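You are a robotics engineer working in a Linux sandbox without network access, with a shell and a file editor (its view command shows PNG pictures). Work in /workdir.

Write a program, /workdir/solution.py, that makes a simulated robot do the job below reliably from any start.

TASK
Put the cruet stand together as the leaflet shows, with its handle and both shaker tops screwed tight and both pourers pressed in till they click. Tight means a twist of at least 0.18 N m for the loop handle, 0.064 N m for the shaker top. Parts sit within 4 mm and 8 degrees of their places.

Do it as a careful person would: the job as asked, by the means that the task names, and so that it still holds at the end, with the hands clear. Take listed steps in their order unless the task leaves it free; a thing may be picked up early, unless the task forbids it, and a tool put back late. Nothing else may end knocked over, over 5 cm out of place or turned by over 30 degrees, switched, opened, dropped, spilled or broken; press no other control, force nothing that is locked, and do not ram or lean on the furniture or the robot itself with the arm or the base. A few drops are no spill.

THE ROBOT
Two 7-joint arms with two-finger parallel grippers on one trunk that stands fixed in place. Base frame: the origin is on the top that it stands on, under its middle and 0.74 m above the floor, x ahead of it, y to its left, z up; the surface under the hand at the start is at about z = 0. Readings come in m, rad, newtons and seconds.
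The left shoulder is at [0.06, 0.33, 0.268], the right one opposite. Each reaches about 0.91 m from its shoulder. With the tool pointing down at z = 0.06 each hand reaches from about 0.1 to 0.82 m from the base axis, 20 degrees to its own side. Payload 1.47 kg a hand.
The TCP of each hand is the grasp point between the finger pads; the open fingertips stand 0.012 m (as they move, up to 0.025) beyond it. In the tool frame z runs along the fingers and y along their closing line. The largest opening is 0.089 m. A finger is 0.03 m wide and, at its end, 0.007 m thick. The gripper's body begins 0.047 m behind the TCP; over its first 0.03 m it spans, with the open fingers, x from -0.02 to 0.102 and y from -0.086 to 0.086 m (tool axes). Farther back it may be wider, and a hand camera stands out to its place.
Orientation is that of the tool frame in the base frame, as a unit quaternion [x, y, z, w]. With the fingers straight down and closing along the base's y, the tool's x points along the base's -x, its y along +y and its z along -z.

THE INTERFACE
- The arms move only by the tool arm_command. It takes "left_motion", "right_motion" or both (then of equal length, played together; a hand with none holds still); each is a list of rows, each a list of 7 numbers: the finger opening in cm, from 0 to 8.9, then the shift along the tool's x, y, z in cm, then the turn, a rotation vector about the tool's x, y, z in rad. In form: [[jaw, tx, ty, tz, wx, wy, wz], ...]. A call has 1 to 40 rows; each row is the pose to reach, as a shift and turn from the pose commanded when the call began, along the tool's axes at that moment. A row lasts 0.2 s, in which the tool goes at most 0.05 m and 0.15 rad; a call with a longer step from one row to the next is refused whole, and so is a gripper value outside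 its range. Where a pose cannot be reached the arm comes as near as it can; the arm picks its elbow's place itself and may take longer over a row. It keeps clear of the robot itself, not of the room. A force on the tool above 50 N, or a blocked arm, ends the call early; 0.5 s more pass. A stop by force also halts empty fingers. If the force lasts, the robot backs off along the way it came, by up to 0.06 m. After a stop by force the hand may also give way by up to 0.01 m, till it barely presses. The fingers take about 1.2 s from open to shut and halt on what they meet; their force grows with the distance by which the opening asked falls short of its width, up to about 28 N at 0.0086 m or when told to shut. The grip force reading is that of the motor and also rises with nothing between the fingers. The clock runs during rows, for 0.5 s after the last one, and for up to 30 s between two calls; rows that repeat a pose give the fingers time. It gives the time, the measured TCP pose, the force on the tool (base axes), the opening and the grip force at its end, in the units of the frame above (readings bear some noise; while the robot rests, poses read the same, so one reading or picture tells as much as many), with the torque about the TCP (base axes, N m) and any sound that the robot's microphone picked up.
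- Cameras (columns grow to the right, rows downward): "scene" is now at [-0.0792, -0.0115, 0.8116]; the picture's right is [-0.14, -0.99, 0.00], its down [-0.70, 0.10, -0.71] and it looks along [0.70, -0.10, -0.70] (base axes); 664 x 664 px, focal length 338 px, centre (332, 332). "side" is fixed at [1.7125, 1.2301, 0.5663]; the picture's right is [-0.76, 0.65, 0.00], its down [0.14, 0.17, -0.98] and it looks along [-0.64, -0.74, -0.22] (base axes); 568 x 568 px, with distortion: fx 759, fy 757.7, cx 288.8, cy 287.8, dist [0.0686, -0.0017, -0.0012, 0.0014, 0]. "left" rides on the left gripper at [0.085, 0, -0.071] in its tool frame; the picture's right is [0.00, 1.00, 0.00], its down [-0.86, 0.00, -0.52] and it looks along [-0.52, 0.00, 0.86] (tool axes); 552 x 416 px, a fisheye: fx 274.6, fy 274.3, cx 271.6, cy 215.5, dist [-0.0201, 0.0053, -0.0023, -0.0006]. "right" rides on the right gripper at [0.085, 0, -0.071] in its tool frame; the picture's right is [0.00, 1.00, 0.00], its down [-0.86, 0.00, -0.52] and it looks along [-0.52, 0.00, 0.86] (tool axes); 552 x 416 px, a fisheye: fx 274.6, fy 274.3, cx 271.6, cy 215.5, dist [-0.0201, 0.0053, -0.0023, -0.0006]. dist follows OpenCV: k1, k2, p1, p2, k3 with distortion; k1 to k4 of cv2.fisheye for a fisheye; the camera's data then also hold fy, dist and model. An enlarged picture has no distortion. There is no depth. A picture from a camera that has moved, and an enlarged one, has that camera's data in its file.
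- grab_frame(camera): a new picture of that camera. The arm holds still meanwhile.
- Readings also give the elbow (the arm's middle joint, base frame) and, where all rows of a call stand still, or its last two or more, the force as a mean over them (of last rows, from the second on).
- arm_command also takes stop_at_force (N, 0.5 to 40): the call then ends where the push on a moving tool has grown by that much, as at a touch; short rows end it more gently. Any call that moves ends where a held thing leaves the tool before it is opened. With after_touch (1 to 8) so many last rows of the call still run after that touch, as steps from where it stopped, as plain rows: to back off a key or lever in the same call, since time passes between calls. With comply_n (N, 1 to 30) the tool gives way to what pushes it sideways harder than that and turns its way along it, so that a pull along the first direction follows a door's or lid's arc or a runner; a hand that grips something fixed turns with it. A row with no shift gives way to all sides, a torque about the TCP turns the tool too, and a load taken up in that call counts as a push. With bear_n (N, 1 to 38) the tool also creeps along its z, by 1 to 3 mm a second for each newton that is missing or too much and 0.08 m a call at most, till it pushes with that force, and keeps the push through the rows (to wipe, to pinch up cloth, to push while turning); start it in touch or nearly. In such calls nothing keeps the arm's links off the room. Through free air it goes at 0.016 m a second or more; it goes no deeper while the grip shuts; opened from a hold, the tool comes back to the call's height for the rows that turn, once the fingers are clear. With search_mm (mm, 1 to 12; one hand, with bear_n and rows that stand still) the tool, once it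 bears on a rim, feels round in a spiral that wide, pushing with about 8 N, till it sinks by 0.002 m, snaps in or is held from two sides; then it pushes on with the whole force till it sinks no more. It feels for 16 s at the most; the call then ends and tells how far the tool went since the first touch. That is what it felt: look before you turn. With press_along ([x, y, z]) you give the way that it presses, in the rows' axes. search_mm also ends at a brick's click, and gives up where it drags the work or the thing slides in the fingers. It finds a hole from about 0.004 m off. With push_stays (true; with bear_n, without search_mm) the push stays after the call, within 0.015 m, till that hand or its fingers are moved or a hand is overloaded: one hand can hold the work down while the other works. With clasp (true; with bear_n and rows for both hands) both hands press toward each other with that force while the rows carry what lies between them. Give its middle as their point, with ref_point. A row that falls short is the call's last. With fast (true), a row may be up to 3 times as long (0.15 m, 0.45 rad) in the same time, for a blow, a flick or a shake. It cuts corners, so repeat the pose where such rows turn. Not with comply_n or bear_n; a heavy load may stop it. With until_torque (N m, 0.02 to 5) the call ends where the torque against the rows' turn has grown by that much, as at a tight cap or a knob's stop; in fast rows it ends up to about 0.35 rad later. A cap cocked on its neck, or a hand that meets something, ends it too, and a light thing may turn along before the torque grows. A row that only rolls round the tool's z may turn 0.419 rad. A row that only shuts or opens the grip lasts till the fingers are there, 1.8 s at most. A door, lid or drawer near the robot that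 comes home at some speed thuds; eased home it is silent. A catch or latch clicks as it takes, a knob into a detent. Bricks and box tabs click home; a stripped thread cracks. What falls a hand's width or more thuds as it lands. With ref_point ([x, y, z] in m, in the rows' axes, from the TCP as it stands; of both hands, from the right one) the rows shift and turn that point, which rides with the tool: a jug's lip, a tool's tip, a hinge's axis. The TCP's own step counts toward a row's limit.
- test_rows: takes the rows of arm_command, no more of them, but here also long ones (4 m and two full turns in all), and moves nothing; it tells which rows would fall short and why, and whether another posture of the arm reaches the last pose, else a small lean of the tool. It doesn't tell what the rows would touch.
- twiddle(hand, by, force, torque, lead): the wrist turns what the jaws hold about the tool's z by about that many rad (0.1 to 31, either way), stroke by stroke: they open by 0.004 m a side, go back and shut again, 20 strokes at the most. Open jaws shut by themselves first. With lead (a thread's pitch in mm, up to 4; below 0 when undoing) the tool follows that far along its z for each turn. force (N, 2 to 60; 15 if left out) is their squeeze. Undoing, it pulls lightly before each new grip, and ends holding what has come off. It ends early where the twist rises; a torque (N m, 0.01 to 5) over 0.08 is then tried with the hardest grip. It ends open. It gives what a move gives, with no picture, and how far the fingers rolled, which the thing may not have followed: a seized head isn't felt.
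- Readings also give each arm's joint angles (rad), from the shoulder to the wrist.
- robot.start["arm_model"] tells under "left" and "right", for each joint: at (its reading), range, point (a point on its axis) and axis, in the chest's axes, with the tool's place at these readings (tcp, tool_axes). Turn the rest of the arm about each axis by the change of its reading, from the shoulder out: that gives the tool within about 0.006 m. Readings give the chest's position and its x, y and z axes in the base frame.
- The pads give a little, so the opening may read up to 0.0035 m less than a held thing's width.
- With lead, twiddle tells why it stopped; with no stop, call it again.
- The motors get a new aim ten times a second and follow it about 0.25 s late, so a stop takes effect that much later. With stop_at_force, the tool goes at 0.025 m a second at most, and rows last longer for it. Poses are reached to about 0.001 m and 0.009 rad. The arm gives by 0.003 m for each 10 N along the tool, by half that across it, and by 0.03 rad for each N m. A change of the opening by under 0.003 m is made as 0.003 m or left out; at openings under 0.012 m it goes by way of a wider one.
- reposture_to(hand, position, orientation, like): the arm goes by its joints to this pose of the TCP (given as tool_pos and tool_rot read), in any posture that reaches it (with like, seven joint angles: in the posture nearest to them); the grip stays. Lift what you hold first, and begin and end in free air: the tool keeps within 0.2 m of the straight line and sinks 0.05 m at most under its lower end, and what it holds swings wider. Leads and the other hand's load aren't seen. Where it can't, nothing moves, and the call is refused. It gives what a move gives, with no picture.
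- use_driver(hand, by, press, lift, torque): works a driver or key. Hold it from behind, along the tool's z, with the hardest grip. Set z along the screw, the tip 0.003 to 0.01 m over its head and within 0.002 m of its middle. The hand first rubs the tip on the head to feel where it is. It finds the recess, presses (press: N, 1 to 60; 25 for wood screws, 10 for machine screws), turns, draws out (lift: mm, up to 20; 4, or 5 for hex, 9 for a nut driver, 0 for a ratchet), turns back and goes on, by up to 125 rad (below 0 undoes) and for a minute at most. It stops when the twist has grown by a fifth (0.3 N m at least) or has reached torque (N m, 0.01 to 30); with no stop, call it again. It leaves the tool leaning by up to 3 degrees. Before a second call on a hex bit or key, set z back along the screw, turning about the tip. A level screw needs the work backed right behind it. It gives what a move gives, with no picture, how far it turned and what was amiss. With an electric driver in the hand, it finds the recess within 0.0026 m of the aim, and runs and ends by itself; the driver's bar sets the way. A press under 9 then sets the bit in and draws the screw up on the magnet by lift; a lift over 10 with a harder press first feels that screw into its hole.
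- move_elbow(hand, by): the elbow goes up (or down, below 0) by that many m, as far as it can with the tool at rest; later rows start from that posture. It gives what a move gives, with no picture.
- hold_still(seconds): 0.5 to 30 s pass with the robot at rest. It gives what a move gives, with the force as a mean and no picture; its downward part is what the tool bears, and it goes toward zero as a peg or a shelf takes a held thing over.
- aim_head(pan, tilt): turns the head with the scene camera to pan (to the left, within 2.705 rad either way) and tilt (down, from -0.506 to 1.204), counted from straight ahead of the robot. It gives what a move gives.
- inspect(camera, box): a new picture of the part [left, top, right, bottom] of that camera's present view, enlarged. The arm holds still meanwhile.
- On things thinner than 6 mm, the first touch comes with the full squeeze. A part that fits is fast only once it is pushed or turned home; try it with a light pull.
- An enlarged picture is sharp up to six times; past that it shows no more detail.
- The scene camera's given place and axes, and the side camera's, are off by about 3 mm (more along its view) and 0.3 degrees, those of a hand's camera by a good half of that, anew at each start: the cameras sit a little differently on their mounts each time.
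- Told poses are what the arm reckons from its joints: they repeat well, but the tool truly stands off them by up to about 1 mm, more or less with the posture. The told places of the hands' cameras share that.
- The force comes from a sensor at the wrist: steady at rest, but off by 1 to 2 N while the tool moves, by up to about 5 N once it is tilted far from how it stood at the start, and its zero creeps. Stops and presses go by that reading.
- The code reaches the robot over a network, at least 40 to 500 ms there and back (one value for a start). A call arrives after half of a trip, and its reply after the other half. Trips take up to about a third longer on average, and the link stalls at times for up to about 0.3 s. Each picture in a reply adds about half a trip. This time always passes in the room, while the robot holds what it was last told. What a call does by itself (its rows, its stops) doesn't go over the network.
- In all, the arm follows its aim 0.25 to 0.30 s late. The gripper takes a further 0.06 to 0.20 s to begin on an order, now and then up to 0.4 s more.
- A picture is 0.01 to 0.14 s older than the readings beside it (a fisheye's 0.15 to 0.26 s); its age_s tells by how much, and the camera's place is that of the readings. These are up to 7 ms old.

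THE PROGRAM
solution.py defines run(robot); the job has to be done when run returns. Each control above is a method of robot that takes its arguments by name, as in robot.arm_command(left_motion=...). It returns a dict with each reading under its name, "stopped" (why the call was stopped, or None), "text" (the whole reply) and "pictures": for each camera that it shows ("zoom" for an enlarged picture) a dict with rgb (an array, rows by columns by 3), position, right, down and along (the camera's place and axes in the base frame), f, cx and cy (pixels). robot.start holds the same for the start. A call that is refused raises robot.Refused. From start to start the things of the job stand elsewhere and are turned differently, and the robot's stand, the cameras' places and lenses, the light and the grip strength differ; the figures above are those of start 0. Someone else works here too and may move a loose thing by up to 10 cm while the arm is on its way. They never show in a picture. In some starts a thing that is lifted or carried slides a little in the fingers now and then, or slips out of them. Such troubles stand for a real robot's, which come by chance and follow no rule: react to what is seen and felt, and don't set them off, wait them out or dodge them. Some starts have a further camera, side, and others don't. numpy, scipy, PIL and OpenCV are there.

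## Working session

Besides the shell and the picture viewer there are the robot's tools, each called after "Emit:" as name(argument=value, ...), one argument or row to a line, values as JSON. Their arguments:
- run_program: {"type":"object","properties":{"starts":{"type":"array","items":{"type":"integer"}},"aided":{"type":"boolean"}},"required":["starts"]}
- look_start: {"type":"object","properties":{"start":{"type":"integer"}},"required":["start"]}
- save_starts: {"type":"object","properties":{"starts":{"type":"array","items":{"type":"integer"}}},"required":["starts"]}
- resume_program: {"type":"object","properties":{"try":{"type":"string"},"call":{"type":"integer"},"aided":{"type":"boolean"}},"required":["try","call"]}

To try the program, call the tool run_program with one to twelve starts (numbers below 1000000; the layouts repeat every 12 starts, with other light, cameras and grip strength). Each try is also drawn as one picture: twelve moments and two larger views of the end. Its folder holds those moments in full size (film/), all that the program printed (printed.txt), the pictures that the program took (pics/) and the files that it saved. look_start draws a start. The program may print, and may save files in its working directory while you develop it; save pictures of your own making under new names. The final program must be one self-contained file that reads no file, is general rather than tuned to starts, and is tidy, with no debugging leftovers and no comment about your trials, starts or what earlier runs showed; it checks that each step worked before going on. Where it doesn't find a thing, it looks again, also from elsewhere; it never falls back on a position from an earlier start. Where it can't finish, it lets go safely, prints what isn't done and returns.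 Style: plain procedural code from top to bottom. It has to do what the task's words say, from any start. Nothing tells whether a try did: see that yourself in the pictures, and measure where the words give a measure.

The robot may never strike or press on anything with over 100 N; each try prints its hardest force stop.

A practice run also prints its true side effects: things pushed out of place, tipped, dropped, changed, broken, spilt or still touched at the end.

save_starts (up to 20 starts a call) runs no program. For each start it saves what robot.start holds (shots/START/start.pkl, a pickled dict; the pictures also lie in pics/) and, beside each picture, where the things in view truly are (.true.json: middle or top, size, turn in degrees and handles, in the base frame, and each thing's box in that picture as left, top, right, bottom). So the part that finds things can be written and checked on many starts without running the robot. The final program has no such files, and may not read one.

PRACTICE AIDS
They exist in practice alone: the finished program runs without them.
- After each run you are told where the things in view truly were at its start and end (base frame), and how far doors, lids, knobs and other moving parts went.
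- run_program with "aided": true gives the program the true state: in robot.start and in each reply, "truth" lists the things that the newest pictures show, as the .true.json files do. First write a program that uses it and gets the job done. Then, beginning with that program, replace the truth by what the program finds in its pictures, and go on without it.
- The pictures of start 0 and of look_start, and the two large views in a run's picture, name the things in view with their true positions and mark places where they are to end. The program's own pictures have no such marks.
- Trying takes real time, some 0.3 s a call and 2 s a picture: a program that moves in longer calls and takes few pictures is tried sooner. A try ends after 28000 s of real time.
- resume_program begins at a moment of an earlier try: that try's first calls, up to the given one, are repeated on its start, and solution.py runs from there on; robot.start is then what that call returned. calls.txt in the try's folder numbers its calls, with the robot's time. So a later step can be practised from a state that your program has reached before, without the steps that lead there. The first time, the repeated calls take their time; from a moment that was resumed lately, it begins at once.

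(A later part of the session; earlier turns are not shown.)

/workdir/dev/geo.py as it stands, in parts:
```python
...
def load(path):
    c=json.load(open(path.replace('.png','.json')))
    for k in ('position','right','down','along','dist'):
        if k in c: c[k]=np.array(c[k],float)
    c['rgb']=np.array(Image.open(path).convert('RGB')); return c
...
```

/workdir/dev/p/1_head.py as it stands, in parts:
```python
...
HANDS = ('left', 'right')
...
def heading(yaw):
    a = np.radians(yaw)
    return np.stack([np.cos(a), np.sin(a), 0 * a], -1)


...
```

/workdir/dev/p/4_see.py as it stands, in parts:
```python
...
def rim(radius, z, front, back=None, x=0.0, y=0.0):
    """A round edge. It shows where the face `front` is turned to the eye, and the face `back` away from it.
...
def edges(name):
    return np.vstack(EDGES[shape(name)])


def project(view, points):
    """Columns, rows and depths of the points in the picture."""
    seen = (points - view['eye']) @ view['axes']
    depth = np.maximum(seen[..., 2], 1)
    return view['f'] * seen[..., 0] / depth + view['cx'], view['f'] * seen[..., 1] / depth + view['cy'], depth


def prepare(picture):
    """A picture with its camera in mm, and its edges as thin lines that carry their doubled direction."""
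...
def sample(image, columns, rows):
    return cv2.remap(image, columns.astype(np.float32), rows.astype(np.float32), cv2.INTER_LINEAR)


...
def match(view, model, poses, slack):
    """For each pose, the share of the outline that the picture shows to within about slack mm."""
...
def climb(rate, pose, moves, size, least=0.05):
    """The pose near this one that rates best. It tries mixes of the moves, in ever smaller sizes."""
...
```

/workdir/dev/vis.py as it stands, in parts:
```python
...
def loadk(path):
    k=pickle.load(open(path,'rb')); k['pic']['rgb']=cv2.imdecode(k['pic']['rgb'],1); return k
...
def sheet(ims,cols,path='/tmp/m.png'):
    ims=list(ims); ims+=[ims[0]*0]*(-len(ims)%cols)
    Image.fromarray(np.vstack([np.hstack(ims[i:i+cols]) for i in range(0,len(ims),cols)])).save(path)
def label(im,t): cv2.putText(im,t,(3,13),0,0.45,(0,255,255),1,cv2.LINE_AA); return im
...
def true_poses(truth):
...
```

```bash
cd /workdir; cat dev/p/5_task.py dev/p/6_run.py; cat dev/vis.py; cat dev/build.sh
```

```text
# ---------------------------------------------------------------- taking and setting down

# For each kind of thing: the height over its foot that the pads reach down to, its width there,
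# the fingers' opening, and the pitches of the hand in the order of preference.
GRIP = {
    'dish': (50, 8, 40, [0]), 'carrier': (43, 18, 40, [0]), 'handle': (51, 8, 40, [0]),
    'holder': (36, 28, 40, [30, -30, 20, -20]), 'shaker': (36, 32, 44, [30, -30, 20, -20]),
    'top': (2, 32, 44, [30, -30]), 'cruet': (98, 21, 34, [0]), 'pourer': (0, 24, 34, [45]),
}
# Holds on a lying pourer from straight above: width, opening, places along its axis, and depth under its axis.
POURER_HOLDS = [(24, 32, (18, 11, 25, 5, 31), 3), (6, 14, (43, 48), 3), (14, 20, (-4, -8), 2.5),
                (24, 34, (18,), -1.3), (5, 14, (54,), 1)]
AROUND = np.arange(0, 360, 10.0)


def grips(hand, name, pose, pitch):
    """The hand's poses that hold the thing, were it at this pose."""
    kind = shape(name)
    yaws = {'dish': pose[3] + AROUND[::9], 'carrier': pose[3] + AROUND[::9], 'handle': pose[3] + AROUND[::18]}.get(kind, AROUND)
    height = pose[2] + GRIP[kind][0] + (27.7 if pitch else 25)
    return within_wrist(hand, [[pose[0], pose[1], height, yaw, pitch] for yaw in yaws])


def best(hand, poses, opening, points):
    """The pose with the most room, and that room. Among roomy poses the wrist's middle is preferred."""
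    gaps = merit(hand, poses, opening, points)
    i = np.argmax(np.minimum(gaps, 12) - np.abs(poses[:, 3] - middle_yaw(hand, poses)) / 100 - np.arange(len(poses)) / 1000)
    return poses[i], gaps[i]


def hold(hand, name):
    """Notes that the hand holds the thing where both are now."""
    place, axes = measured(hand)
    pose = things[name]
    state['held'][hand] = name, axes.T @ (pose[:3] - place), axes.T @ turn(pose[3], pose[4])


def take(hand, name, options, sizes=None):
    """Looks at the thing from close by, and shuts the fingers on it at the best of options(pose)."""
    width, opening = sizes or GRIP[shape(name)][1:3]
    use(hand)
    for _ in range(5):
        grip, gap = best(hand, options(things[name]), opening, obstacles(name))
        print('   take',name,np.round(grip).tolist(),round(gap,1),opening)
        if gap < 0.5:
            raise RuntimeError(f'no way to take the {name}')
        state['jaw'][hand] = opening
        travel(hand, raised(grip, 60))
        look(hand, name)
        poses = options(things[name])
        near = poses[np.argmin(np.linalg.norm(poses - grip, axis=1))]
        if np.abs(near - grip).max() > 10:
            continue
        glide(hand, raised(near, 35))
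        move(hand, near, step=6, stop_at_force=6)
        if actual(hand)[2] < near[2] + 2 and abs(set_jaws(hand, 0) - width) < 3:
            state['opening'] = opening
            return hold(hand, name)
        set_jaws(hand, opening)
        glide(hand, raised(near, 60))
    raise RuntimeError(f'the {name} could not be taken')


def carrying_to(hand, pose, yaw, pitch):
    """The hand's pose, at this yaw and pitch, that brings the foot of what it holds to the place."""
    foot = tool_axes([0, 0, 0, yaw, pitch]) @ state['held'][hand][1]
    return np.array([*(np.asarray(pose)[:3] - foot), yaw, pitch])


def held_pose(hand):
    """The pose of what the hand holds."""
    _, place, axes = state['held'][hand]
    tcp, tool = measured(hand)
    axes = tool @ axes
    tilt = np.degrees(np.arccos(min(1, axes[2, 2])))
    toward = axes[:, 2] if tilt > 45 else axes[:, 0]
    return np.array([*(tcp + tool @ place), np.degrees(np.arctan2(toward[1], toward[0])), tilt * (tilt > 45)])


def release(hand):
    """Opens the fingers, notes where the thing is left and lifts the hand off it."""
    things[state['held'][hand][0]] = held_pose(hand)
    set_jaws(hand, state['opening'])
    state['held'][hand] = None
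    glide(hand, raised(actual(hand), 60), step=15)


def seat(hand, goal, entry):
    """Lowers what the hand holds to the goal. It meets its seat entry mm higher, and feels for it if it has to."""
    glide(hand, raised(goal, entry + 6))
    move(hand, raised(goal, -3), step=3, stop_at_force=5)
    return actual(hand)[2] - goal[2]


def ring_pose(name):
    return np.array([*placed(np.array([*RINGS[name][:2], 0]), things['carrier']), 0, 0])


# ---------------------------------------------------------------- the stand as a whole

def on_stand():
    return [n for n, p in things.items() if np.linalg.norm(p[:2] - things['dish'][:2]) < 75]


def turn_things(by):
    axis = things['dish'][:3] * [1, 1, 0]
    for name in on_stand():
        pose = things[name]
        things[name] = np.array([*(turn(by, 0) @ (pose[:3] - axis) + axis), pose[3] + by, pose[4]])


def turn_stand(hand, by):
    """Lifts the stand just off the table by its handle, and turns it."""
    def options(pose):
        poses = grips(hand, 'handle', pose, 0)
        return poses[[np.argmin(np.abs(poses[:, 3] + by / 2 - middle_yaw(hand, pose)))]]
    take(hand, 'handle', options)
    start = state['pose'][hand]
    move(hand, raised(start, 9), step=3)
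    move(hand, raised(start, 9) + [0, 0, 0, by, 0], swing=6)
    move(hand, raised(start, -3) + [0, 0, 0, by, 0], step=2)
    turn_things(by)
    release(hand)
    look(hand, 'dish', *[n for n in on_stand() if n != 'dish'])


def present(hand, rate, enough):
    """Turns the stand, if need be, till rate() finds enough room for the work at hand."""
    rates, kept = [], dict(things)
    for by in sorted(range(-160, 181, 20), key=abs):
        turn_things(by)
        rates.append((min(rate(), enough), -abs(by), by))
        things.update(kept)
        if rates[-1][0] >= enough:
            break
    by = max(rates)[2]
    print('   present',[(round(r[0]),r[2]) for r in rates])
    for part in range(int(np.ceil(abs(by) / 120))):
        turn_stand(hand, by / np.ceil(abs(by) / 120))


# ---------------------------------------------------------------- the steps

def nearer_hand(name):
    return min(HANDS, key=lambda hand: np.linalg.norm(things[name][:2] - shoulder(hand)[:2]))


def place_dish():
    hand = nearer_hand('dish')
    points = obstacles('dish')
    tree = cKDTree(points[points[:, 2] < 30, :2])
    spots = np.array([[x, y] for x in range(470, 561, 10) for y in range(-200, 201, 10)], float)
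    cost = np.linalg.norm(spots - [500, 10], axis=1) + 10 * np.maximum(0, 112 - tree.query(spots)[0])
    spot = spots[np.argmin(cost)]
    take(hand, 'dish', lambda pose: grips(hand, 'dish', pose, 0))
    goal = carrying_to(hand, [*spot, 0], state['pose'][hand][3] + wrap(10 - things['dish'][3], 90), 0)
    glide(hand, raised(state['pose'][hand], 10), step=10)
    glide(hand, raised(goal, 10), step=20)
    seat(hand, goal, 0)
    release(hand)
    look(hand, 'dish')
    for hand in (hand, HANDS[hand == 'left']):
        calibrate(hand)


def calibrate(hand):
    use(hand)
    for yaw in middle_yaw(hand, things['dish']) + np.array([-110, 0, 110]):
        travel(hand, [*things['dish'][:2], 150, yaw, 0])
        look(hand, 'dish')


def fit_carrier():
    hand = nearer_hand('carrier')
    facing = 190 + wrap(things['dish'][3] - 190, 90)
    def options(pose):
        poses = grips(hand, 'carrier', pose, 0)
        ends = poses[:, 3] + wrap(facing - pose[3])
        return poses[np.abs(ends - middle_yaw(hand, things['dish'])) < 140]
    take(hand, 'carrier', options)
    yaw = state['pose'][hand][3] + wrap(facing - things['carrier'][3])
    travel(hand, carrying_to(hand, raised(things['dish'], 115), yaw, 0))
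    look(hand, 'dish')
    yaw += wrap(things['dish'][3] - facing, 90)
    print('   seat', seat(hand, carrying_to(hand, raised(things['dish'], DISH_FLOOR), yaw, 0), 82))
    release(hand)
    look(hand, 'dish', 'carrier')


def fit_handle():
    hand = nearer_hand('handle')
    take(hand, 'handle', lambda pose: grips(hand, 'handle', pose, 0))
    middle = middle_yaw(hand, things['dish'])
    yaw = middle + wrap(things['carrier'][3] + 20 - middle, 180)
    travel(hand, carrying_to(hand, raised(things['dish'], 115), yaw, 0))
    look(hand, 'dish', 'carrier')
    goal = carrying_to(hand, raised(things['dish'], 78), yaw, 0)
    rest, free = reading(hand, 'ft_force'), reading(hand, 'ft_torque')[2]
    print('   seat', seat(hand, goal, 10))
    for stroke in range(12):
        move(hand, raised(goal, -2))
        goal[2:4] = goal[2] - (goal[3] - middle + 90) / 360, middle - 90
        if move(hand, raised(goal, -2), until_torque=0.1):
            break
        move(hand, goal)
        set_jaws(hand, 68)
        goal[3] = middle + 90
        glide(hand, goal, swing=23)
        set_jaws(hand, 0)
    push(hand, [0, 0, 5], rest)
    for _ in range(15):
        send(hand, state['pose'][hand] - [0, 0, 0, 3, 0])
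        twist = reading(hand, 'ft_torque')[2] - free
        if twist > (0.5 if 4 < wrap(state['pose'][hand][3] - things['carrier'][3], 180) < 20 else 0.28):
            break
    print('   TWIST',stroke,twist)
    set_jaws(hand, 14)
    release(hand)
    look(hand, 'dish', 'carrier', 'handle')


def plan_setting(hand, name, pose, but=()):
    """The hand's pose that sets the thing at the pose, at a pitch at which it can be taken too, and the room."""
    _, _, opening, pitches = GRIP[shape(name)]
    plans = []
    for pitch in pitches:
        goal, gap = best(hand, grips(hand, name, pose, pitch), opening, obstacles(name, *but))
        if gap > 0:
            gap = min(gap, best(hand, grips(hand, name, things[name], pitch), opening, obstacles(name))[1])
        plans.append((min(gap, 5), -len(plans), goal))
        if gap >= 5:
            break
    gap, _, goal = max(plans)
    return goal, gap


def fill_ring(name):
    hand = nearer_hand(name)
    present(hand, lambda: plan_setting(hand, name, ring_pose(name), ['carrier'])[1], 4)
    goal, _ = plan_setting(hand, name, ring_pose(name), ['carrier'])
    take(hand, name, lambda pose: grips(hand, name, pose, goal[4]))
    travel(hand, carrying_to(hand, raised(ring_pose(name), 55), *goal[3:]))
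    look(hand, 'dish', 'carrier')
    print('   seat', seat(hand, carrying_to(hand, ring_pose(name), *goal[3:]), 32))
    release(hand)
    look(hand, name)


def stroke_range(hand, name, shaker):
    """The widest run of poses, counter-clockwise, through which the hand can turn a top on the shaker."""
    runs = [[]]
    for pitch in GRIP['top'][3]:
        poses = grips(hand, name, raised(things[shaker], 52), pitch)
        poses = poses[np.argsort(poses[:, 3])]
        runs.append([])
        for pose, gap in zip(poses, merit(hand, poses, 40, obstacles(name, shaker), lift=14)):
            runs[-1].append(pose) if gap > 2.5 else runs.append([])
    return max(runs, key=len)


def fit_top(name, shaker):
    hand = nearer_hand(name)
    present(hand, lambda: len(stroke_range(hand, name, shaker)), 9)
    run = np.array(stroke_range(hand, name, shaker))
    first, span, pitch = run[-1, 3], run[-1, 3] - run[0, 3], run[0, 4]
    entry, gap = best(hand, run, 44, obstacles(name, shaker))
    print('   stroke',first,span,pitch,entry[3],gap)
    take(hand, name, lambda pose: grips(hand, name, pose, pitch))
    travel(hand, carrying_to(hand, raised(things[shaker], 85), entry[3], pitch) + [*(22 * heading(entry[3])), 0, 0] * np.array(pitch > 0))
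    look(hand, shaker)
    goal = carrying_to(hand, raised(things[shaker], 56), entry[3], pitch)
    glide(hand, raised(goal, 25))
    rest = reading(hand, 'ft_force')
    print('   seat', seat(hand, goal, 6))
    turned = 0
    while turned < 1300:
        move(hand, raised(state['pose'][hand], -8))
        stopped = move(hand, [*state['pose'][hand][:3], first - span, pitch], until_torque=0.09)
        turned += goal[3] - actual(hand)[3]
        if not stopped:
            move(hand, raised(state['pose'][hand], 8))
        set_jaws(hand, 40)
        goal = np.array([*things[shaker][:2], things[shaker][2] + 88 - min(6, turned / 130), first, pitch])
        glide(hand, goal)
        set_jaws(hand, 0)
        if stopped and turned > 600:
            break
    print('   TOP',turned,stopped)
    push(hand, [0, 0, 13], rest)
    move(hand, [*state['pose'][hand][:3], min(entry[3], first - 30), pitch], swing=4)
    move(hand, raised(actual(hand), -1))
    set_jaws(hand, 40)
    glide(hand, [*goal[:3], entry[3], pitch])
    release(hand)
    look(hand, name, shaker)


def pourer_grip(hand, pose):
    """The hand's pose that holds a lying pourer by its collar, the wrist leaning toward the spout."""
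    collar = placed(np.array([0, 0, 18.0]), pose)
    return within_wrist(hand, [[*(collar + 14 * heading(pose[3]) + [0, 0, 17.2]), pose[3], 45]])


def pourer_settings(hand, cruet):
    """The hand's poses that hold a pourer upright in the cruet's neck."""
    return within_wrist(hand, [[*(things[cruet][:3] + [0, 0, 132] - 17.2 * heading(yaw)), yaw, -45] for yaw in AROUND])


def relay(hand, name):
    """Lays a pourer down again in the open, so that the hand can lean toward its spout."""
    def options(pose, places, depth):
        return within_wrist(hand, [[*(placed(np.array([0, 0, along]), pose) + [0, 0, 24.3 - depth]), pose[3] + flip, 0]
                                   for along in places for flip in (0, 180)])
    gaps = [min(2.5, best(hand, options(things[name], *where), opening, obstacles(name))[1]) for _, opening, *where in POURER_HOLDS]
    print('   relay',np.round(gaps,1))
    width, opening, *where = POURER_HOLDS[np.argmax(gaps)]
    take(hand, name, lambda pose: options(pose, *where), (width, opening))
    spots = np.array([placed(np.array([x, y, 0.0]), state['tray']) for x in range(-90, 91, 15) for y in range(-120, 121, 15)])
    free = cKDTree(obstacles(name)[:, :2]).query(spots[:, :2])[0]
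    spot = spots[np.argmax(np.minimum(free, 70) - np.linalg.norm(spots[:, :2] - [500, 250], axis=1) / 30)]
    toward = middle_yaw(hand, spot) - 90
    yaw = within_wrist(hand, [*spot, state['pose'][hand][3] + toward - things[name][3], 0])[3]
    goal = carrying_to(hand, spot + [0, 0, 12] - 18 * heading(toward), yaw, 0)
    travel(hand, raised(goal, 30))
    print('   seat', seat(hand, goal, 6))
    release(hand)
    look(hand, name)


def fit_pourer(name, cruet):
    hand = nearer_hand(name)
    if best(hand, pourer_grip(hand, things[name]), 34, obstacles(name))[1] < 3 or things[name][4] < 87:
        relay(hand, name)
    present(hand, lambda: best(hand, pourer_settings(hand, cruet), 34, obstacles(name, cruet))[1], 8)
    goal, _ = best(hand, pourer_settings(hand, cruet), 34, obstacles(name, cruet))
    take(hand, name, lambda pose: pourer_grip(hand, pose))
    travel(hand, carrying_to(hand, raised(things[cruet], 130), *goal[3:]))
    look(hand, cruet)
    print('   seat', seat(hand, carrying_to(hand, raised(things[cruet], 98), *goal[3:]), 12))
    look(hand, name, cruet)
    release(hand)
    look(hand, name, cruet)
    poses = within_wrist(hand, [[*things[name][:2], things[cruet][2] + 124 + 25, yaw, 0] for yaw in AROUND])
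    goal, gap = best(hand, poses, 12, obstacles(name, cruet))
    print('   press',goal.round(),gap)
    state['jaw'][hand] = 12
    travel(hand, raised(goal, 55))
    look(hand, name, cruet)
    goal[:2] = things[name][:2]
    glide(hand, raised(goal, 20))
    rest = reading(hand, 'ft_force')
    move(hand, raised(goal, -8), step=3, stop_at_force=4)
    for newtons in (10, 17, 24, 31, 38):
        push(hand, [0, 0, newtons], rest)
    move(hand, raised(actual(hand), 10))
    glide(hand, raised(goal, 55))
    look(hand, name, cruet)


def run(robot):
    begin(robot)
    survey()
    place_dish()
    fit_carrier()
    fit_handle()
    for name in ('holder', 'pepper', 'salt'):
        fill_ring(name)
    fit_top('top 1', 'salt')
    fit_top('top 2', 'pepper')
    for name in ('oil', 'vinegar'):
        fill_ring(name)
    fit_pourer('pourer 1', 'vinegar')
    fit_pourer('pourer 2', 'oil')
    for hand in HANDS:
        park(hand)
import pickle,types,numpy as np,json,glob,cv2,time,sys
from PIL import Image
np.set_printoptions(precision=2,suppress=True,linewidth=220)
import os
for f in os.environ.get('PARTS','1_head 2_arm 3_move 4_see').split(): exec(compile(open(f'/workdir/dev/p/{f}.py').read(),f,'exec'))
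def loadpic(path):
    c=json.load(open(path.replace('.png','.json'))); c['rgb']=np.array(Image.open(path).convert('RGB')); return c
def loadk(path):
    k=pickle.load(open(path,'rb')); k['pic']['rgb']=cv2.imdecode(k['pic']['rgb'],1); return k
def draw(view,items,size=400,crop=None,gain=1.3,margin=1.25):
    pts=[outline(view,m,np.array([p],float)) for m,p in items]
    U=np.concatenate([o[0][0][o[3][0]>0] for o in pts]); V=np.concatenate([o[1][0][o[3][0]>0] for o in pts])
    if crop is None and len(U): crop=((U.min()+U.max())/2,(V.min()+V.max())/2,max(np.ptp(U),np.ptp(V))*margin/2+3)
    if crop is None: crop=(view['cx'],view['cy'],view['cx'])
    k=size/2/crop[2]; M=np.array([[k,0,size/2-k*crop[0]],[0,k,size/2-k*crop[1]]])
    im=np.clip(cv2.warpAffine(view['rgb'],M,(size,size),flags=cv2.INTER_CUBIC)*gain,0,255).astype(np.uint8)
    for u,v in zip(U,V): cv2.circle(im,(int(16*(k*u+M[0,2])),int(16*(k*v+M[1,2]))),16,(255,0,255),-1,cv2.LINE_AA,4)
    return im
def sheet(ims,cols,path='/tmp/m.png'):
    ims=list(ims); ims+=[ims[0]*0]*(-len(ims)%cols)
    Image.fromarray(np.vstack([np.hstack(ims[i:i+cols]) for i in range(0,len(ims),cols)])).save(path)
def label(im,t): cv2.putText(im,t,(3,13),0,0.45,(0,255,255),1,cv2.LINE_AA); return im
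NAMES={'cruet stand dish':'dish','ring carrier':'carrier','oil cruet':'oil','vinegar cruet':'vinegar','salt shaker':'salt','pepper shaker':'pepper','toothpick holder':'holder','loop handle':'handle','pourer':'pourer','shaker top':'top'}
def true_poses(truth):
    out=[]
    for t in truth:
        n=NAMES.get(t['name'])
        if not n: continue
        c=np.array(t['centre'])*1000; L=t['size'][2]*1000
        p=np.array([*(c-turn(t['yaw'],t['tilt'])@[0,0,L/2]),t['yaw'],t['tilt']])
        if t['tilt']<10: p=np.array([c[0],c[1],t['foot_top_z'][0]*1000,t['yaw'],0])
        if n=='carrier': p[:3]+=turn(t['yaw'],0)@[0,8.55,0]
        if not any(n==m and np.linalg.norm(c-d)<12 for m,_,d in out): out.append((n,p,c))
    return out
cd /workdir; cat dev/p/1_head.py dev/p/2_arm.py dev/p/3_move.py dev/p/4_see.py dev/p/4z_aided.py dev/p/5_task.py dev/p/6_run.py > solution.py; python3 -m py_compile solution.py
```

```bash
cd /workdir; ls runs | tr '\n' ' '; echo; for s in 0 1 2 3 4 5 6 7 8 9 10 11; do echo "== $s"; grep -h INHAND runs/026_start$s/printed.txt | awk '{$1="";print}' | tr '\n' ';' ; echo; done
```

```text
002_start0 003_start0 004_start0 005_start0 005_start1 005_start10 005_start11 005_start2 005_start3 005_start4 005_start5 005_start6 005_start7 005_start8 005_start9 006_start3 007_start3 008_start3 009_start3 010_start3 011_start3 012_start3 013_start3 014_start3 015_start3 016_start3 017_start3 018_start3 019_start0 019_start1 019_start10 019_start11 019_start2 019_start3 019_start4 019_start5 019_start6 019_start7 019_start8 019_start9 020_start4 021_start4 022_start4 023_start4 024_start4 025_start4 026_start0 026_start1 026_start10 026_start11 026_start2 026_start3 026_start4 026_start5 026_start6 026_start7 026_start8 026_start9 
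== 0
 carrier [-0.1, 0.1, -0.5] tilt 0.0; handle [-0.3, 0.2, -0.1] tilt 0.0 0;
== 1
 carrier [0.8, -0.2, -12.6] tilt 0.003; handle [-1.1, -1.2, -3.1] tilt 0.002 0; holder [-0.2, 0.3, 0.6] tilt 0.0 0;
== 2
 carrier [-0.3, 0.3, -0.7] tilt 0.0; handle [0.7, 0.0, 0.5] tilt 0.0 0; holder [1.0, 0.9, -0.6] tilt 0.0 0; pepper [-0.2, 0.2, -0.4] tilt 0.0 0; salt [-0.5, 0.5, -0.1] tilt 0.0 0; top 1 [0.8, -0.1, 0.6] tilt 0.0 0; top 2 [-0.2, -0.5, 0.1] tilt 0.001 0; oil [-0.3, 0.7, 0.3] tilt 0.001 0;
== 3
 carrier [0.7, -0.2, -0.0] tilt 0.0; handle [-0.5, -1.1, -0.1] tilt 0.0 0;
== 4
 carrier [1.2, 0.1, 0.2] tilt 0.0; handle [0.1, 0.3, 0.2] tilt 0.0 0;
== 5
 carrier [-0.6, 0.3, -0.4] tilt 0.0; handle [0.8, -0.1, 0.3] tilt 0.0 0; holder [-0.5, 0.3, -0.7] tilt 0.0 0; pepper [0.3, 0.4, 0.4] tilt 0.0 0; salt [0.7, -0.3, -0.1] tilt 0.0 0; top 1 [-0.9, 0.4, -0.1] tilt 0.0 0; top 2 [-0.7, 0.3, -0.1] tilt 0.0 1; oil [0.1, -0.3, -1.2] tilt 0.001 0; vinegar [0.1, -0.9, 0.1] tilt 0.0 0;
== 6

== 7
 carrier [-0.7, 0.2, -0.8] tilt 0.0; handle [0.4, -0.5, -0.1] tilt 0.0 0; holder [0.6, -0.1, -0.3] tilt 0.0 0; pepper [-0.3, 0.0, 0.1] tilt 0.0 0; salt [-0.2, -0.4, -0.4] tilt 0.0 0; top 1 [-0.4, 0.2, 0.1] tilt 0.0 0; top 2 [-0.3, 0.3, -0.1] tilt 0.0 0; oil [0.4, -0.6, -0.2] tilt 0.0 0; vinegar [0.8, -1.0, -0.5] tilt 0.0 0; pourer 1 [0.5, -0.2, 0.4] tilt 0.0 0; pourer 1 [-0.1, 0.1, -0.4] tilt 0.0 0; pourer 2 [0.4, 0.0, -0.3] tilt 0.001 0; pourer 2 [0.1, -0.1, -0.1] tilt 0.001 0;
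== 8
 carrier [0.9, -0.2, 0.4] tilt 0.0; handle [0.6, 0.4, -0.1] tilt 0.0 0;
== 9
 carrier [1.0, -0.9, -8.5] tilt 0.001; handle [1.0, -0.1, -2.5] tilt 0.0 0; holder [1.0, -0.7, 0.5] tilt 0.0 0; pepper [0.2, -0.3, -0.2] tilt 0.0 0; salt [-0.3, -0.4, -0.2] tilt 0.0 0; top 1 [-0.1, 1.1, -0.1] tilt 0.0 0; top 2 [0.9, -0.2, -0.5] tilt 0.0 0; oil [-0.6, 0.3, -0.0] tilt 0.0 0; vinegar [0.5, 0.4, 0.5] tilt 0.0 0;
== 10
 carrier [0.5, -1.0, -0.5] tilt 0.0; handle [0.4, -0.4, -0.2] tilt 0.001 0; holder [1.5, 0.3, 0.1] tilt 0.0 0;
== 11
 carrier [0.0, -0.3, -0.4] tilt 0.0; handle [-2.0, -1.2, -1.3] tilt 0.0 0; holder [1.7, 0.9, -0.3] tilt 0.0 0; pepper [-0.1, -1.7, 0.3] tilt 0.0 0; salt [0.1, 1.0, -0.0] tilt 0.0 0; top 1 [1.8, -0.8, 0.6] tilt 0.0 0; top 2 [1.2, -0.3, 0.3] tilt 0.0 0; oil [0.2, 0.0, -0.4] tilt 0.001 0; vinegar [0.7, 1.2, -0.2] tilt 0.0 0; pourer 1 [0.7, 0.8, 0.2] tilt 0.0 0; pourer 1 [1.0, 0.9, -1.0] tilt 0.0 0; pourer 2 [0.8, 0.4, -6.2] tilt 0.001 0; pourer 2 [0.5, 0.6, -6.5] tilt 0.001 0;
```

```bash
cd /workdir; for s in 1 2 6; do echo "== $s"; grep -v '^ *File\|^    ' runs/026_start$s/printed.txt | tail -9 | cut -c1-220; done; ls runs/026_start1 | grep -v '^k'; head -c 1500 runs/026_start1/calls.txt
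```

```text
== 1
306 travel<take r [580.5, -169.7, 128.2, 170.4, -20.1] F[0.0, -0.2, 0.6] T-0.01 w43.5 g0
   LOOK pepper [581.0, -171.0, 4.0, 99.0, 0.0]
308 take<fill_ring r [579.8, -170.0, 102.2, 170.4, -20.1] F[0.0, -0.8, -0.1] T-0.03 w43.5 g0
309 take<fill_ring r [580.9, -171.2, 103.3, 169.9, -20.1] F[0.0, -0.5, -0.1] T-0.02 w43.5 g0
312 take<fill_ring r [581.4, -171.9, 68.5, 169.9, -20.1] F[0.3, -0.6, 0.1] T-0.01 w43.5 g0
313 set_jaws<take r [581.5, -171.9, 68.8, 169.9, -20.1] F[0.2, -0.7, 0.5] T-0.02 w32.0 g28
316 travel<fill_ring r [581.4, -170.7, 248.6, 169.9, -20.0] F[0.3, -0.5, 0.1] T-0.02 w0.0 g2 heard: thud stopped in row 9 (right hand): the held thing left the tool; the commanded pose is now the measured one
Traceback (most recent call last):
RuntimeError: the right hand did not get where it should: stopped in row 9 (right hand): the held thing left the tool; the commanded pose is now the measured one
== 2
   take vinegar [447.0, 105.0, 127.0, 150.0, 0.0] 40.0 34
712 travel<take l [448.0, 105.7, 187.1, 150.0, -0.0] F[0.0, 0.3, -0.2] T0.0 w34.0 g0
   LOOK vinegar [447.0, 105.0, 4.0, 90.0, 0.0]
714 take<fill_ring l [447.9, 104.9, 162.2, 150.0, -0.0] F[0.5, 0.6, 0.2] T0.01 w34.0 g0
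716 take<fill_ring l [447.5, 105.2, 126.4, 150.0, -0.0] F[0.1, -0.1, -0.2] T0.02 w34.0 g0
718 set_jaws<take l [447.5, 105.1, 126.4, 150.0, -0.0] F[0.0, 0.2, -0.2] T0.01 w20.7 g28
720 travel<fill_ring l [446.9, 105.5, 211.2, 150.0, 0.1] F[-0.3, 0.7, -0.4] T0.01 w0.0 g20 stopped in row 4 (left hand): the held thing left the tool; the commanded pose is now the measured one
Traceback (most recent call last):
RuntimeError: the left hand did not get where it should: stopped in row 4 (left hand): the held thing left the tool; the commanded pose is now the measured one
== 6
69 travel<take r [427.8, -320.7, 132.3, 170.8, 0.0] F[-0.1, -0.1, 0.1] T0.0 w39.7 g0
   LOOK carrier [428.6, -320.7, 4.0, 81.0, 0.0]
71 take<fit_carrier r [427.8, -320.9, 108.0, 170.8, 0.1] F[-0.1, 0.0, 0.2] T0.01 w39.7 g0
73 take<fit_carrier r [428.1, -320.3, 72.4, 170.8, 0.1] F[-0.2, -0.2, 0.1] T0.01 w39.7 g0
75 set_jaws<take r [428.1, -320.3, 72.5, 170.8, 0.1] F[0.1, 0.1, 0.2] T0.0 w18.0 g28
77 travel<fit_carrier r [428.2, -320.7, 132.2, 170.8, 0.0] F[-0.4, 0.1, -1.6] T0.0 w18.0 g28
80 travel<fit_carrier r [499.8, 9.4, 183.1, -79.8, -0.3] F[0.0, -0.2, 0.0] T0.0 w0.0 g16 stopped in row 15 (right hand): the held thing left the tool; the commanded pose is now the measured one
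Traceback (most recent call last):
RuntimeError: the right hand did not get where it should: stopped in row 15 (right hand): the held thing left the tool; the commanded pose is now the measured one
calls.txt
film
film.png
pics
printed.txt
solution.py
1 5.7 s arm_command
2 6.1 s grab_frame
3 6.5 s inspect
4 7.0 s inspect
5 7.5 s inspect
6 13.3 s arm_command
7 13.6 s grab_frame
8 14.0 s inspect
9 14.4 s inspect
10 14.9 s inspect
11 18.3 s arm_command
12 18.6 s inspect
13 19.0 s grab_frame
14 20.4 s arm_command
15 22.8 s arm_command
16 24.9 s arm_command
17 26.1 s arm_command
18 28.0 s arm_command
19 29.2 s arm_command
20 31.1 s arm_command
21 32.9 s arm_command
22 34.7 s arm_command
23 35.0 s inspect
24 35.5 s grab_frame
25 40.5 s arm_command
26 40.7 s inspect
27 41.1 s grab_frame
28 45.1 s arm_command
29 45.4 s inspect
30 45.8 s grab_frame
31 49.8 s arm_command
32 50.1 s inspect
33 50.5 s grab_frame
34 54.2 s arm_command
35 57.6 s arm_command
36 58.8 s arm_command
37 59.1 s inspect
38 59.5 s grab_frame
39 63.5 s arm_command
40 63.8 s inspect
41 64.2 s grab_frame
42 68.2 s arm_command
43 68.5 s inspect
44 68.9 s grab_frame
45 74.1 s arm_command
46 78.2 s reposture_to
47 80.8 s arm_command
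48 81.1 s inspect
49 81.6 s grab_frame
50 82.9 s arm_command
51 85.4 s arm_command
52 87.2 s arm_command
53 89.0 s arm_command
54 92.5 s arm_command
55 92.8 s inspect
56 93.2 s grab_frame
57 94.5 s arm_command
58 99.6 s arm_command
59 101.5 s arm_command
60 103.3 s arm_command
61 103.6 s inspect
62 104.0 s grab_frame
63 106.9 s arm_command
64 107.2 s inspect
65 107.6 s grab_frame
66 109.0 s arm_command
67 111.5 s arm_command
68 113.6 s arm_command
69 114.8 s arm_command
70 118.7 s arm_command
71 119.0 s inspect
72 119.5 s grab_frame
73 120
```

```bash
cd /workdir; cat > /tmp/idx.py <<'E'
exec(open('/workdir/dev/vis.py').read())
rows=[]
for s in range(12):
    for f in sorted(glob.glob(f'runs/026_start{s}/k*.pkl')):
        k=pickle.load(open(f,'rb'))
        rows.append((s,f,k['hand'],k['names'],k['held'] and k['held'][0]))
pickle.dump(rows,open('/tmp/idx.pkl','wb'))
print(len(rows))
for r in rows:
    if r[0]==7: print(r[1][-7:-4],r[2][0],r[3],r[4],end=' | ')
E
python3 /tmp/idx.py
cat > /tmp/a.py <<'E'
exec(open('/workdir/dev/vis.py').read())
rows=pickle.load(open('/tmp/idx.pkl','rb'))
ims=[]
for r in rows:
    if r[0]==7 and r[3]!='survey' and len(ims)<48:
        k=loadk(r[1]); ims.append(label(cv2.resize(k['pic']['rgb'],(200,200),interpolation=cv2.INTER_AREA),r[1][-7:-4]+' '+r[3][0]))
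sheet(ims,8)
E
python3 /tmp/a.py
```

```text
427
001 l survey None | 002 l survey None | 003 l survey None | 004 l survey None | 005 r survey None | 006 r survey None | 007 r survey None | 008 r survey None | 009 l ('dish',) None | 010 l ('dish',) None | 011 l ('dish',) None | 012 l ('dish',) None | 013 l ('dish',) None | 014 r ('dish',) None | 015 r ('dish',) None | 016 r ('dish',) None | 017 r ('carrier',) None | 018 r ('dish',) carrier | 019 r ('dish', 'carrier') None | 020 r ('handle',) None | 021 r ('dish', 'carrier') handle | 022 r ('dish', 'carrier', 'handle') None | 023 l ('holder',) None | 024 l ('dish', 'carrier') holder | 025 l ('holder',) None | 026 r ('pepper',) None | 027 r ('dish', 'carrier') pepper | 028 r ('pepper',) None | 029 l ('salt',) None | 030 l ('dish', 'carrier') salt | 031 l ('salt',) None | 032 l ('top 1',) None | 033 l ('salt',) top 1 | 034 l ('top 1', 'salt') None | 035 l ('handle',) None | 036 l ('dish', 'carrier', 'salt', 'pepper', 'holder', 'handle', 'top 1') None | 037 l ('top 2',) None | 038 l ('pepper',) top 2 | 039 l ('top 2', 'pepper') None | 040 r ('oil',) None | 041 r ('dish', 'carrier') oil | 042 r ('oil',) None | 043 l ('vinegar',) None | 044 l ('dish', 'carrier') vinegar | 045 l ('vinegar',) None | 046 l ('pourer 1',) None | 047 l ('vinegar',) pourer 1 | 048 l ('pourer 1', 'vinegar') pourer 1 | 049 l ('pourer 1', 'vinegar') None | 050 l ('pourer 1', 'vinegar') None | 051 l ('pourer 1', 'vinegar') None | 052 l ('pourer 2',) None | 053 l ('pourer 2',) None | 054 l ('pourer 2',) None | 055 l ('oil',) pourer 2 | 056 l ('pourer 2', 'oil') pourer 2 | 057 l ('pourer 2', 'oil') None | 058 l ('pourer 2', 'oil') None | 059 l ('pourer 2', 'oil') None | 
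```

View /tmp/m.png

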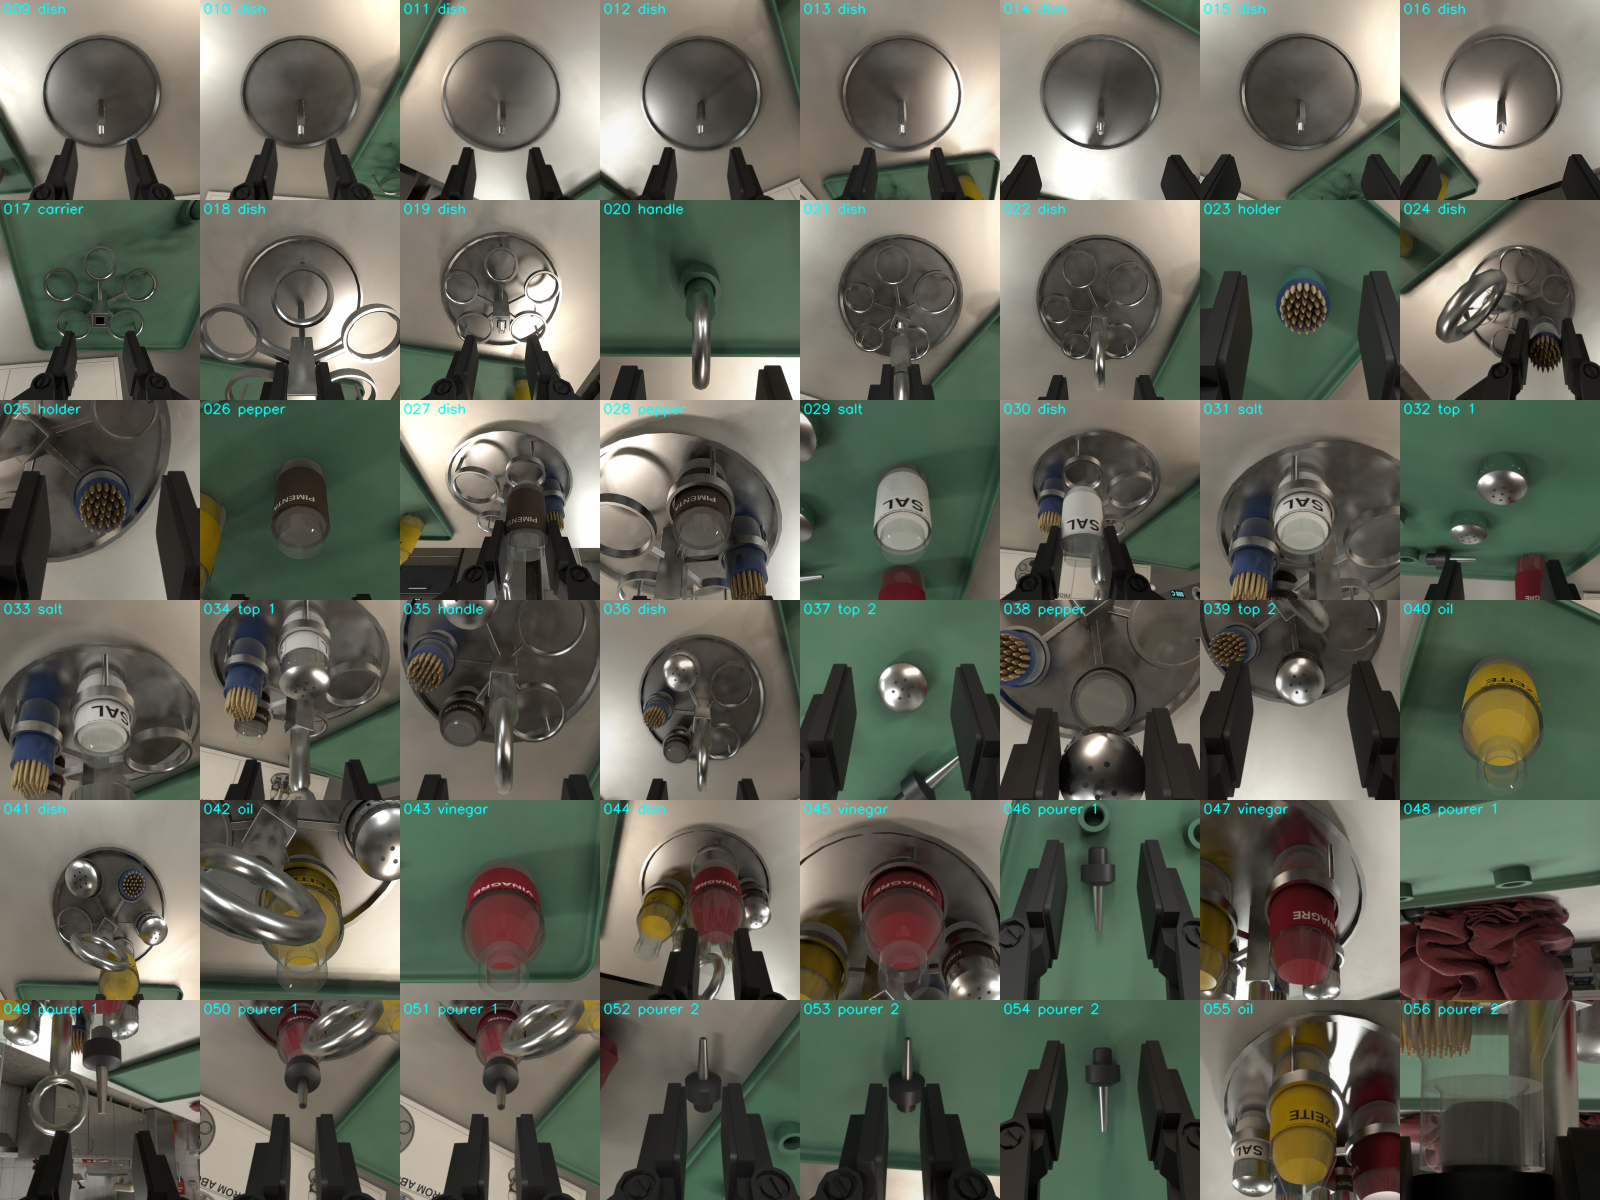

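```bash
cd /workdir; cat > /tmp/a.py <<'E'
exec(open('/workdir/dev/vis.py').read())
rows=pickle.load(open('/tmp/idx.pkl','rb'))
ims=[]
for s,n in ((7,11),(7,14),(3,12),(5,15),(2,12),(9,15)):
    k=loadk(f'runs/026_start{s}/k{n:03d}.pkl'); v=prepare(k['pic'])
    p=[t for t in true_poses(k['truth']) if t[0]=='dish'][0][1]
    q,sc=climb(lambda P,sl:match(v,edges('dish'),P,sl),p,np.eye(5)[:3],2)
    print(s,n,p,q,sc,v['f'],v['rgb'].shape)
    A,Rr=np.meshgrid(np.arange(0,360,0.25),np.arange(70,86,0.1))
    pts=heading(A+p[3])*Rr[...,None]+q[:3]+[0,0,12]
    u,w,_=project(v,pts)
    ims.append(np.clip(sample(v['rgb'],u,w)*1.4,0,255).astype(np.uint8))
sheet(ims,1)
print([t for t in k['truth'] if 'dish' in t['name']][0])
E
python3 /tmp/a.py
```

```text
7 11 [499.  49.   0. 100.   0.] [498.    50.12   3.56 100.     0.  ] 0.5932561 443.8 (552, 552, 3)
7 14 [499.  49.   0. 100.   0.] [500.56  45.75   2.38 100.     0.  ] 0.5940241 440.7 (552, 552, 3)
3 12 [500. -72.   0.  10.   0.] [501.44 -71.     4.19  10.     0.  ] 0.513413 442.8 (552, 552, 3)
5 15 [500. -80.   0.  10.   0.] [498.62 -79.75   1.12  10.     0.  ] 0.6040733 443.8 (552, 552, 3)
2 12 [ 500.  -69.    0. -170.    0.] [ 500.88  -68.56    4.06 -170.      0.  ] 0.61543965 442.8 (552, 552, 3)
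9 15 [ 500.  -80.    0. -170.    0.] [ 501.12  -80.      2.44 -170.      0.  ] 0.59560186 443.8 (552, 552, 3)
{'name': 'cruet stand dish', 'centre': [0.5, -0.08, 0.044], 'size': [0.163, 0.163, 0.088], 'yaw': -170.0, 'tilt': 0, 'foot_top_z': [0.0, 0.088]}
```

View /tmp/m.png

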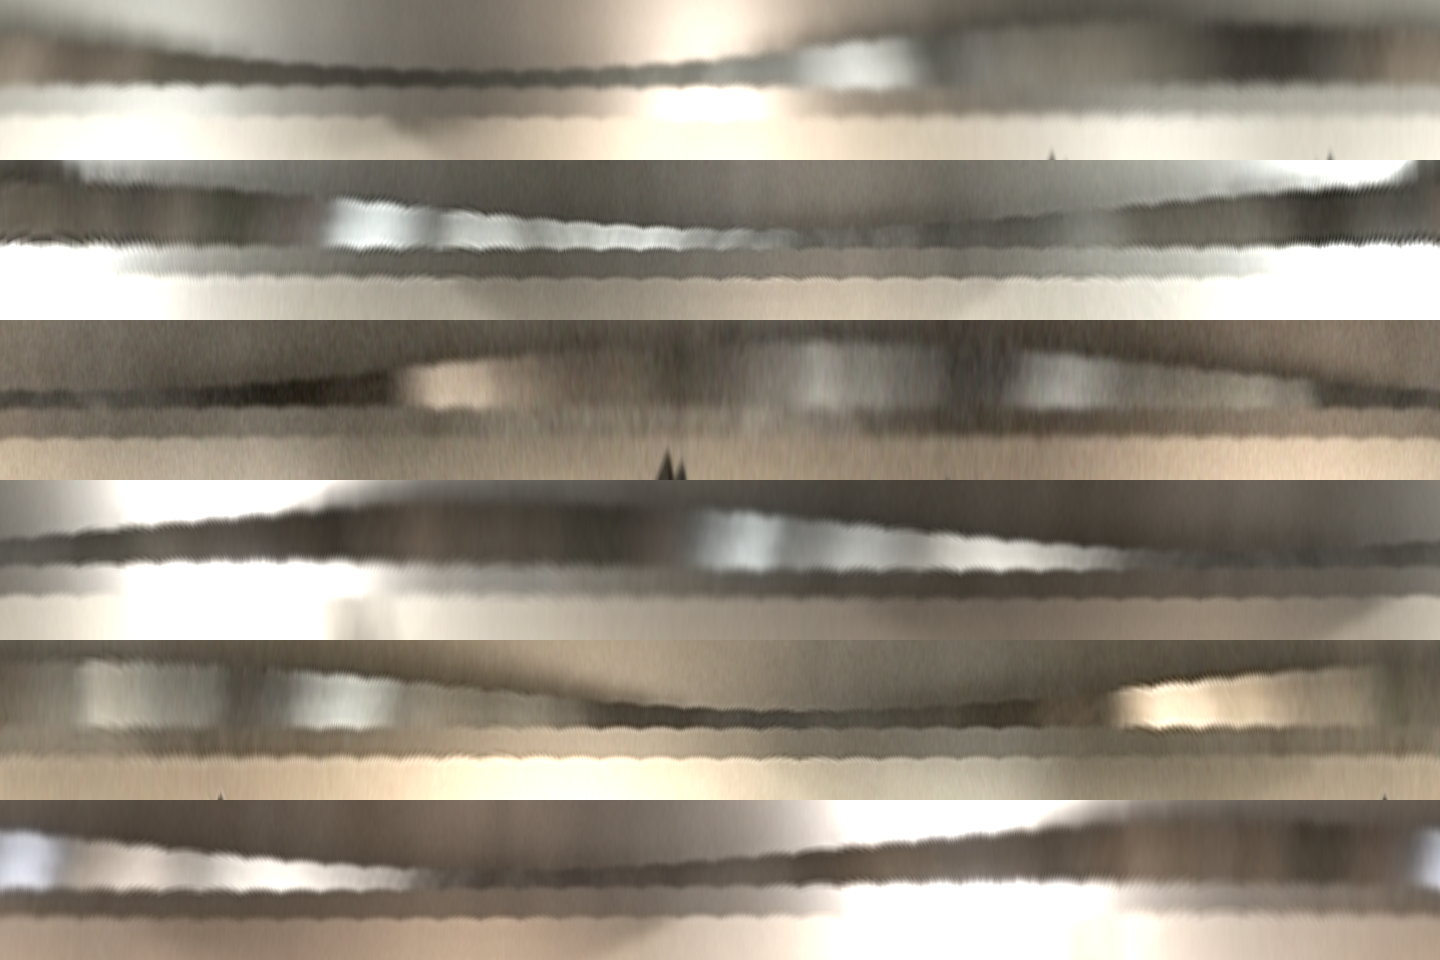

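```bash
cd /workdir; cat > dev/cal.py <<'E'
exec(open('/workdir/dev/vis.py').read())
rows=pickle.load(open('/tmp/idx.pkl','rb'))
def dishmodel(a): return np.vstack([rim(a[0],12,90),rim(a[1],12,90),rim(a[2],6,180)])
D=[]
for s in range(12):
    R=[r for r in rows if r[0]==s and r[3]==('dish',) and not r[4]][-6:]
    for r in R:
        k=loadk(r[1]); v=prepare(k['pic']); del k['pic']
        p=[t for t in true_poses(k['truth']) if t[0]=='dish'][0][1]
        D.append([s,r[2],v,k,p,p.copy()])
a=np.array([81.4,78.4,76.8])
for it in range(2):
    for d in D: d[5],sc=climb(lambda P,sl:match(d[2],dishmodel(a),P,sl),d[5],np.eye(5)[:3],2 if it==0 else 0.5)
    for i in (1,2):
        xs=a[i]+np.arange(-1,1.01,0.1); S=[]
        for x in xs:
            m=rim(x,12,90) if i==1 else rim(x,6,180)
            S.append(np.mean([match(d[2],m,d[5][None],0.3)[0] for d in D]))
        a[i]=xs[np.argmax(S)]; print(i,a[i],np.round(S,2))
CAL={}
for s in range(12):
    for h in HANDS:
        E=[d for d in D if d[0]==s and d[1]==h]
        A=np.vstack([np.hstack([np.eye(3)[:,:2],-d[3]['tool'][1]]) for d in E]); b=np.concatenate([d[5][:3] for d in E])
        x=np.linalg.lstsq(A,b,rcond=None)[0]; CAL[s,h]=x[2:]
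        print(s,h,'e',x[2:],'centre-truth',x[:2]-E[0][4][:2],'res',np.abs(A@x-b).max().round(2))
print(np.mean(list(CAL.values()),0),np.std(list(CAL.values()),0))
pickle.dump(CAL,open('dev/cal.pkl','wb'))
E
python3 dev/cal.py
```

```text
1 78.5 [0.22 0.26 0.31 0.37 0.44 0.52 0.6  0.68 0.74 0.78 0.81 0.81 0.79 0.75 0.7  0.63 0.55 0.46 0.39 0.32 0.26]
2 76.5 [0.42 0.48 0.55 0.61 0.67 0.71 0.74 0.75 0.75 0.74 0.71 0.66 0.6  0.54 0.47 0.41 0.35 0.3  0.26 0.22 0.2 ]
1 78.4 [0.28 0.33 0.39 0.47 0.55 0.63 0.7  0.75 0.79 0.81 0.81 0.79 0.74 0.68 0.6  0.52 0.44 0.36 0.3  0.24 0.2 ]
2 76.5 [0.31 0.34 0.39 0.44 0.51 0.57 0.63 0.68 0.72 0.74 0.75 0.75 0.73 0.69 0.64 0.58 0.52 0.45 0.39 0.33 0.28]
0 left e [ 0.67 -1.04  0.03] centre-truth [-1.19 -0.72] res 0.23
0 right e [-2.62  1.11  4.47] centre-truth [ 0.11 -0.26] res 0.29
1 left e [-2.98 -0.08  5.29] centre-truth [-0.02  0.19] res 0.19
1 right e [-1.76 -1.04  4.16] centre-truth [-0.02 -0.43] res 0.21
2 left e [ 0.64 -0.32  4.44] centre-truth [ 0.78 -1.26] res 0.69
2 right e [-2.14  0.1   4.32] centre-truth [-0.66 -0.57] res 0.5
3 left e [0.35 0.5  4.77] centre-truth [0.53 0.66] res 0.21
3 right e [-2.74 -0.91  4.61] centre-truth [-1.06  0.5 ] res 0.48
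4 left e [-1.65  0.59  4.52] centre-truth [1.09 1.12] res 0.15
4 right e [-1.42  0.85  4.  ] centre-truth [ 0.11 -0.98] res 0.25
5 left e [0.39 0.4  1.13] centre-truth [-1.12 -0.73] res 0.31
5 right e [-1.21  1.68  0.19] centre-truth [-0.98  0.37] res 1.19
6 left e [-2.77  0.96  4.67] centre-truth [0.74 1.55] res 0.33
6 right e [-2.76  0.28  2.25] centre-truth [-0.04 -0.88] res 0.24
7 left e [-1.69 -0.79  4.38] centre-truth [0.74 1.33] res 0.43
7 right e [-4.09 -0.13  2.93] centre-truth [0.4  0.22] res 0.11
8 left e [ 0.35 -1.27  2.02] centre-truth [ 0.72 -0.03] res 0.18
8 right e [-1.5   0.22  2.54] centre-truth [ 0.73 -0.15] res 0.17
9 left e [-1.91  0.35  2.88] centre-truth [-0.38  0.55] res 0.44
9 right e [-0.51 -0.64  1.04] centre-truth [ 0.21 -0.01] res 0.54
10 left e [-2.02 -1.09  2.89] centre-truth [-1.1   1.62] res 0.48
10 right e [-2.47  1.55  4.75] centre-truth [-0.26  0.79] res 0.31
11 left e [-0.34  0.51  1.46] centre-truth [-0.66  0.44] res 0.23
11 right e [-2.36  1.42  3.39] centre-truth [ 1.   -0.16] res 0.29
[-1.52  0.13  3.21] [1.28 0.86 1.54]
```

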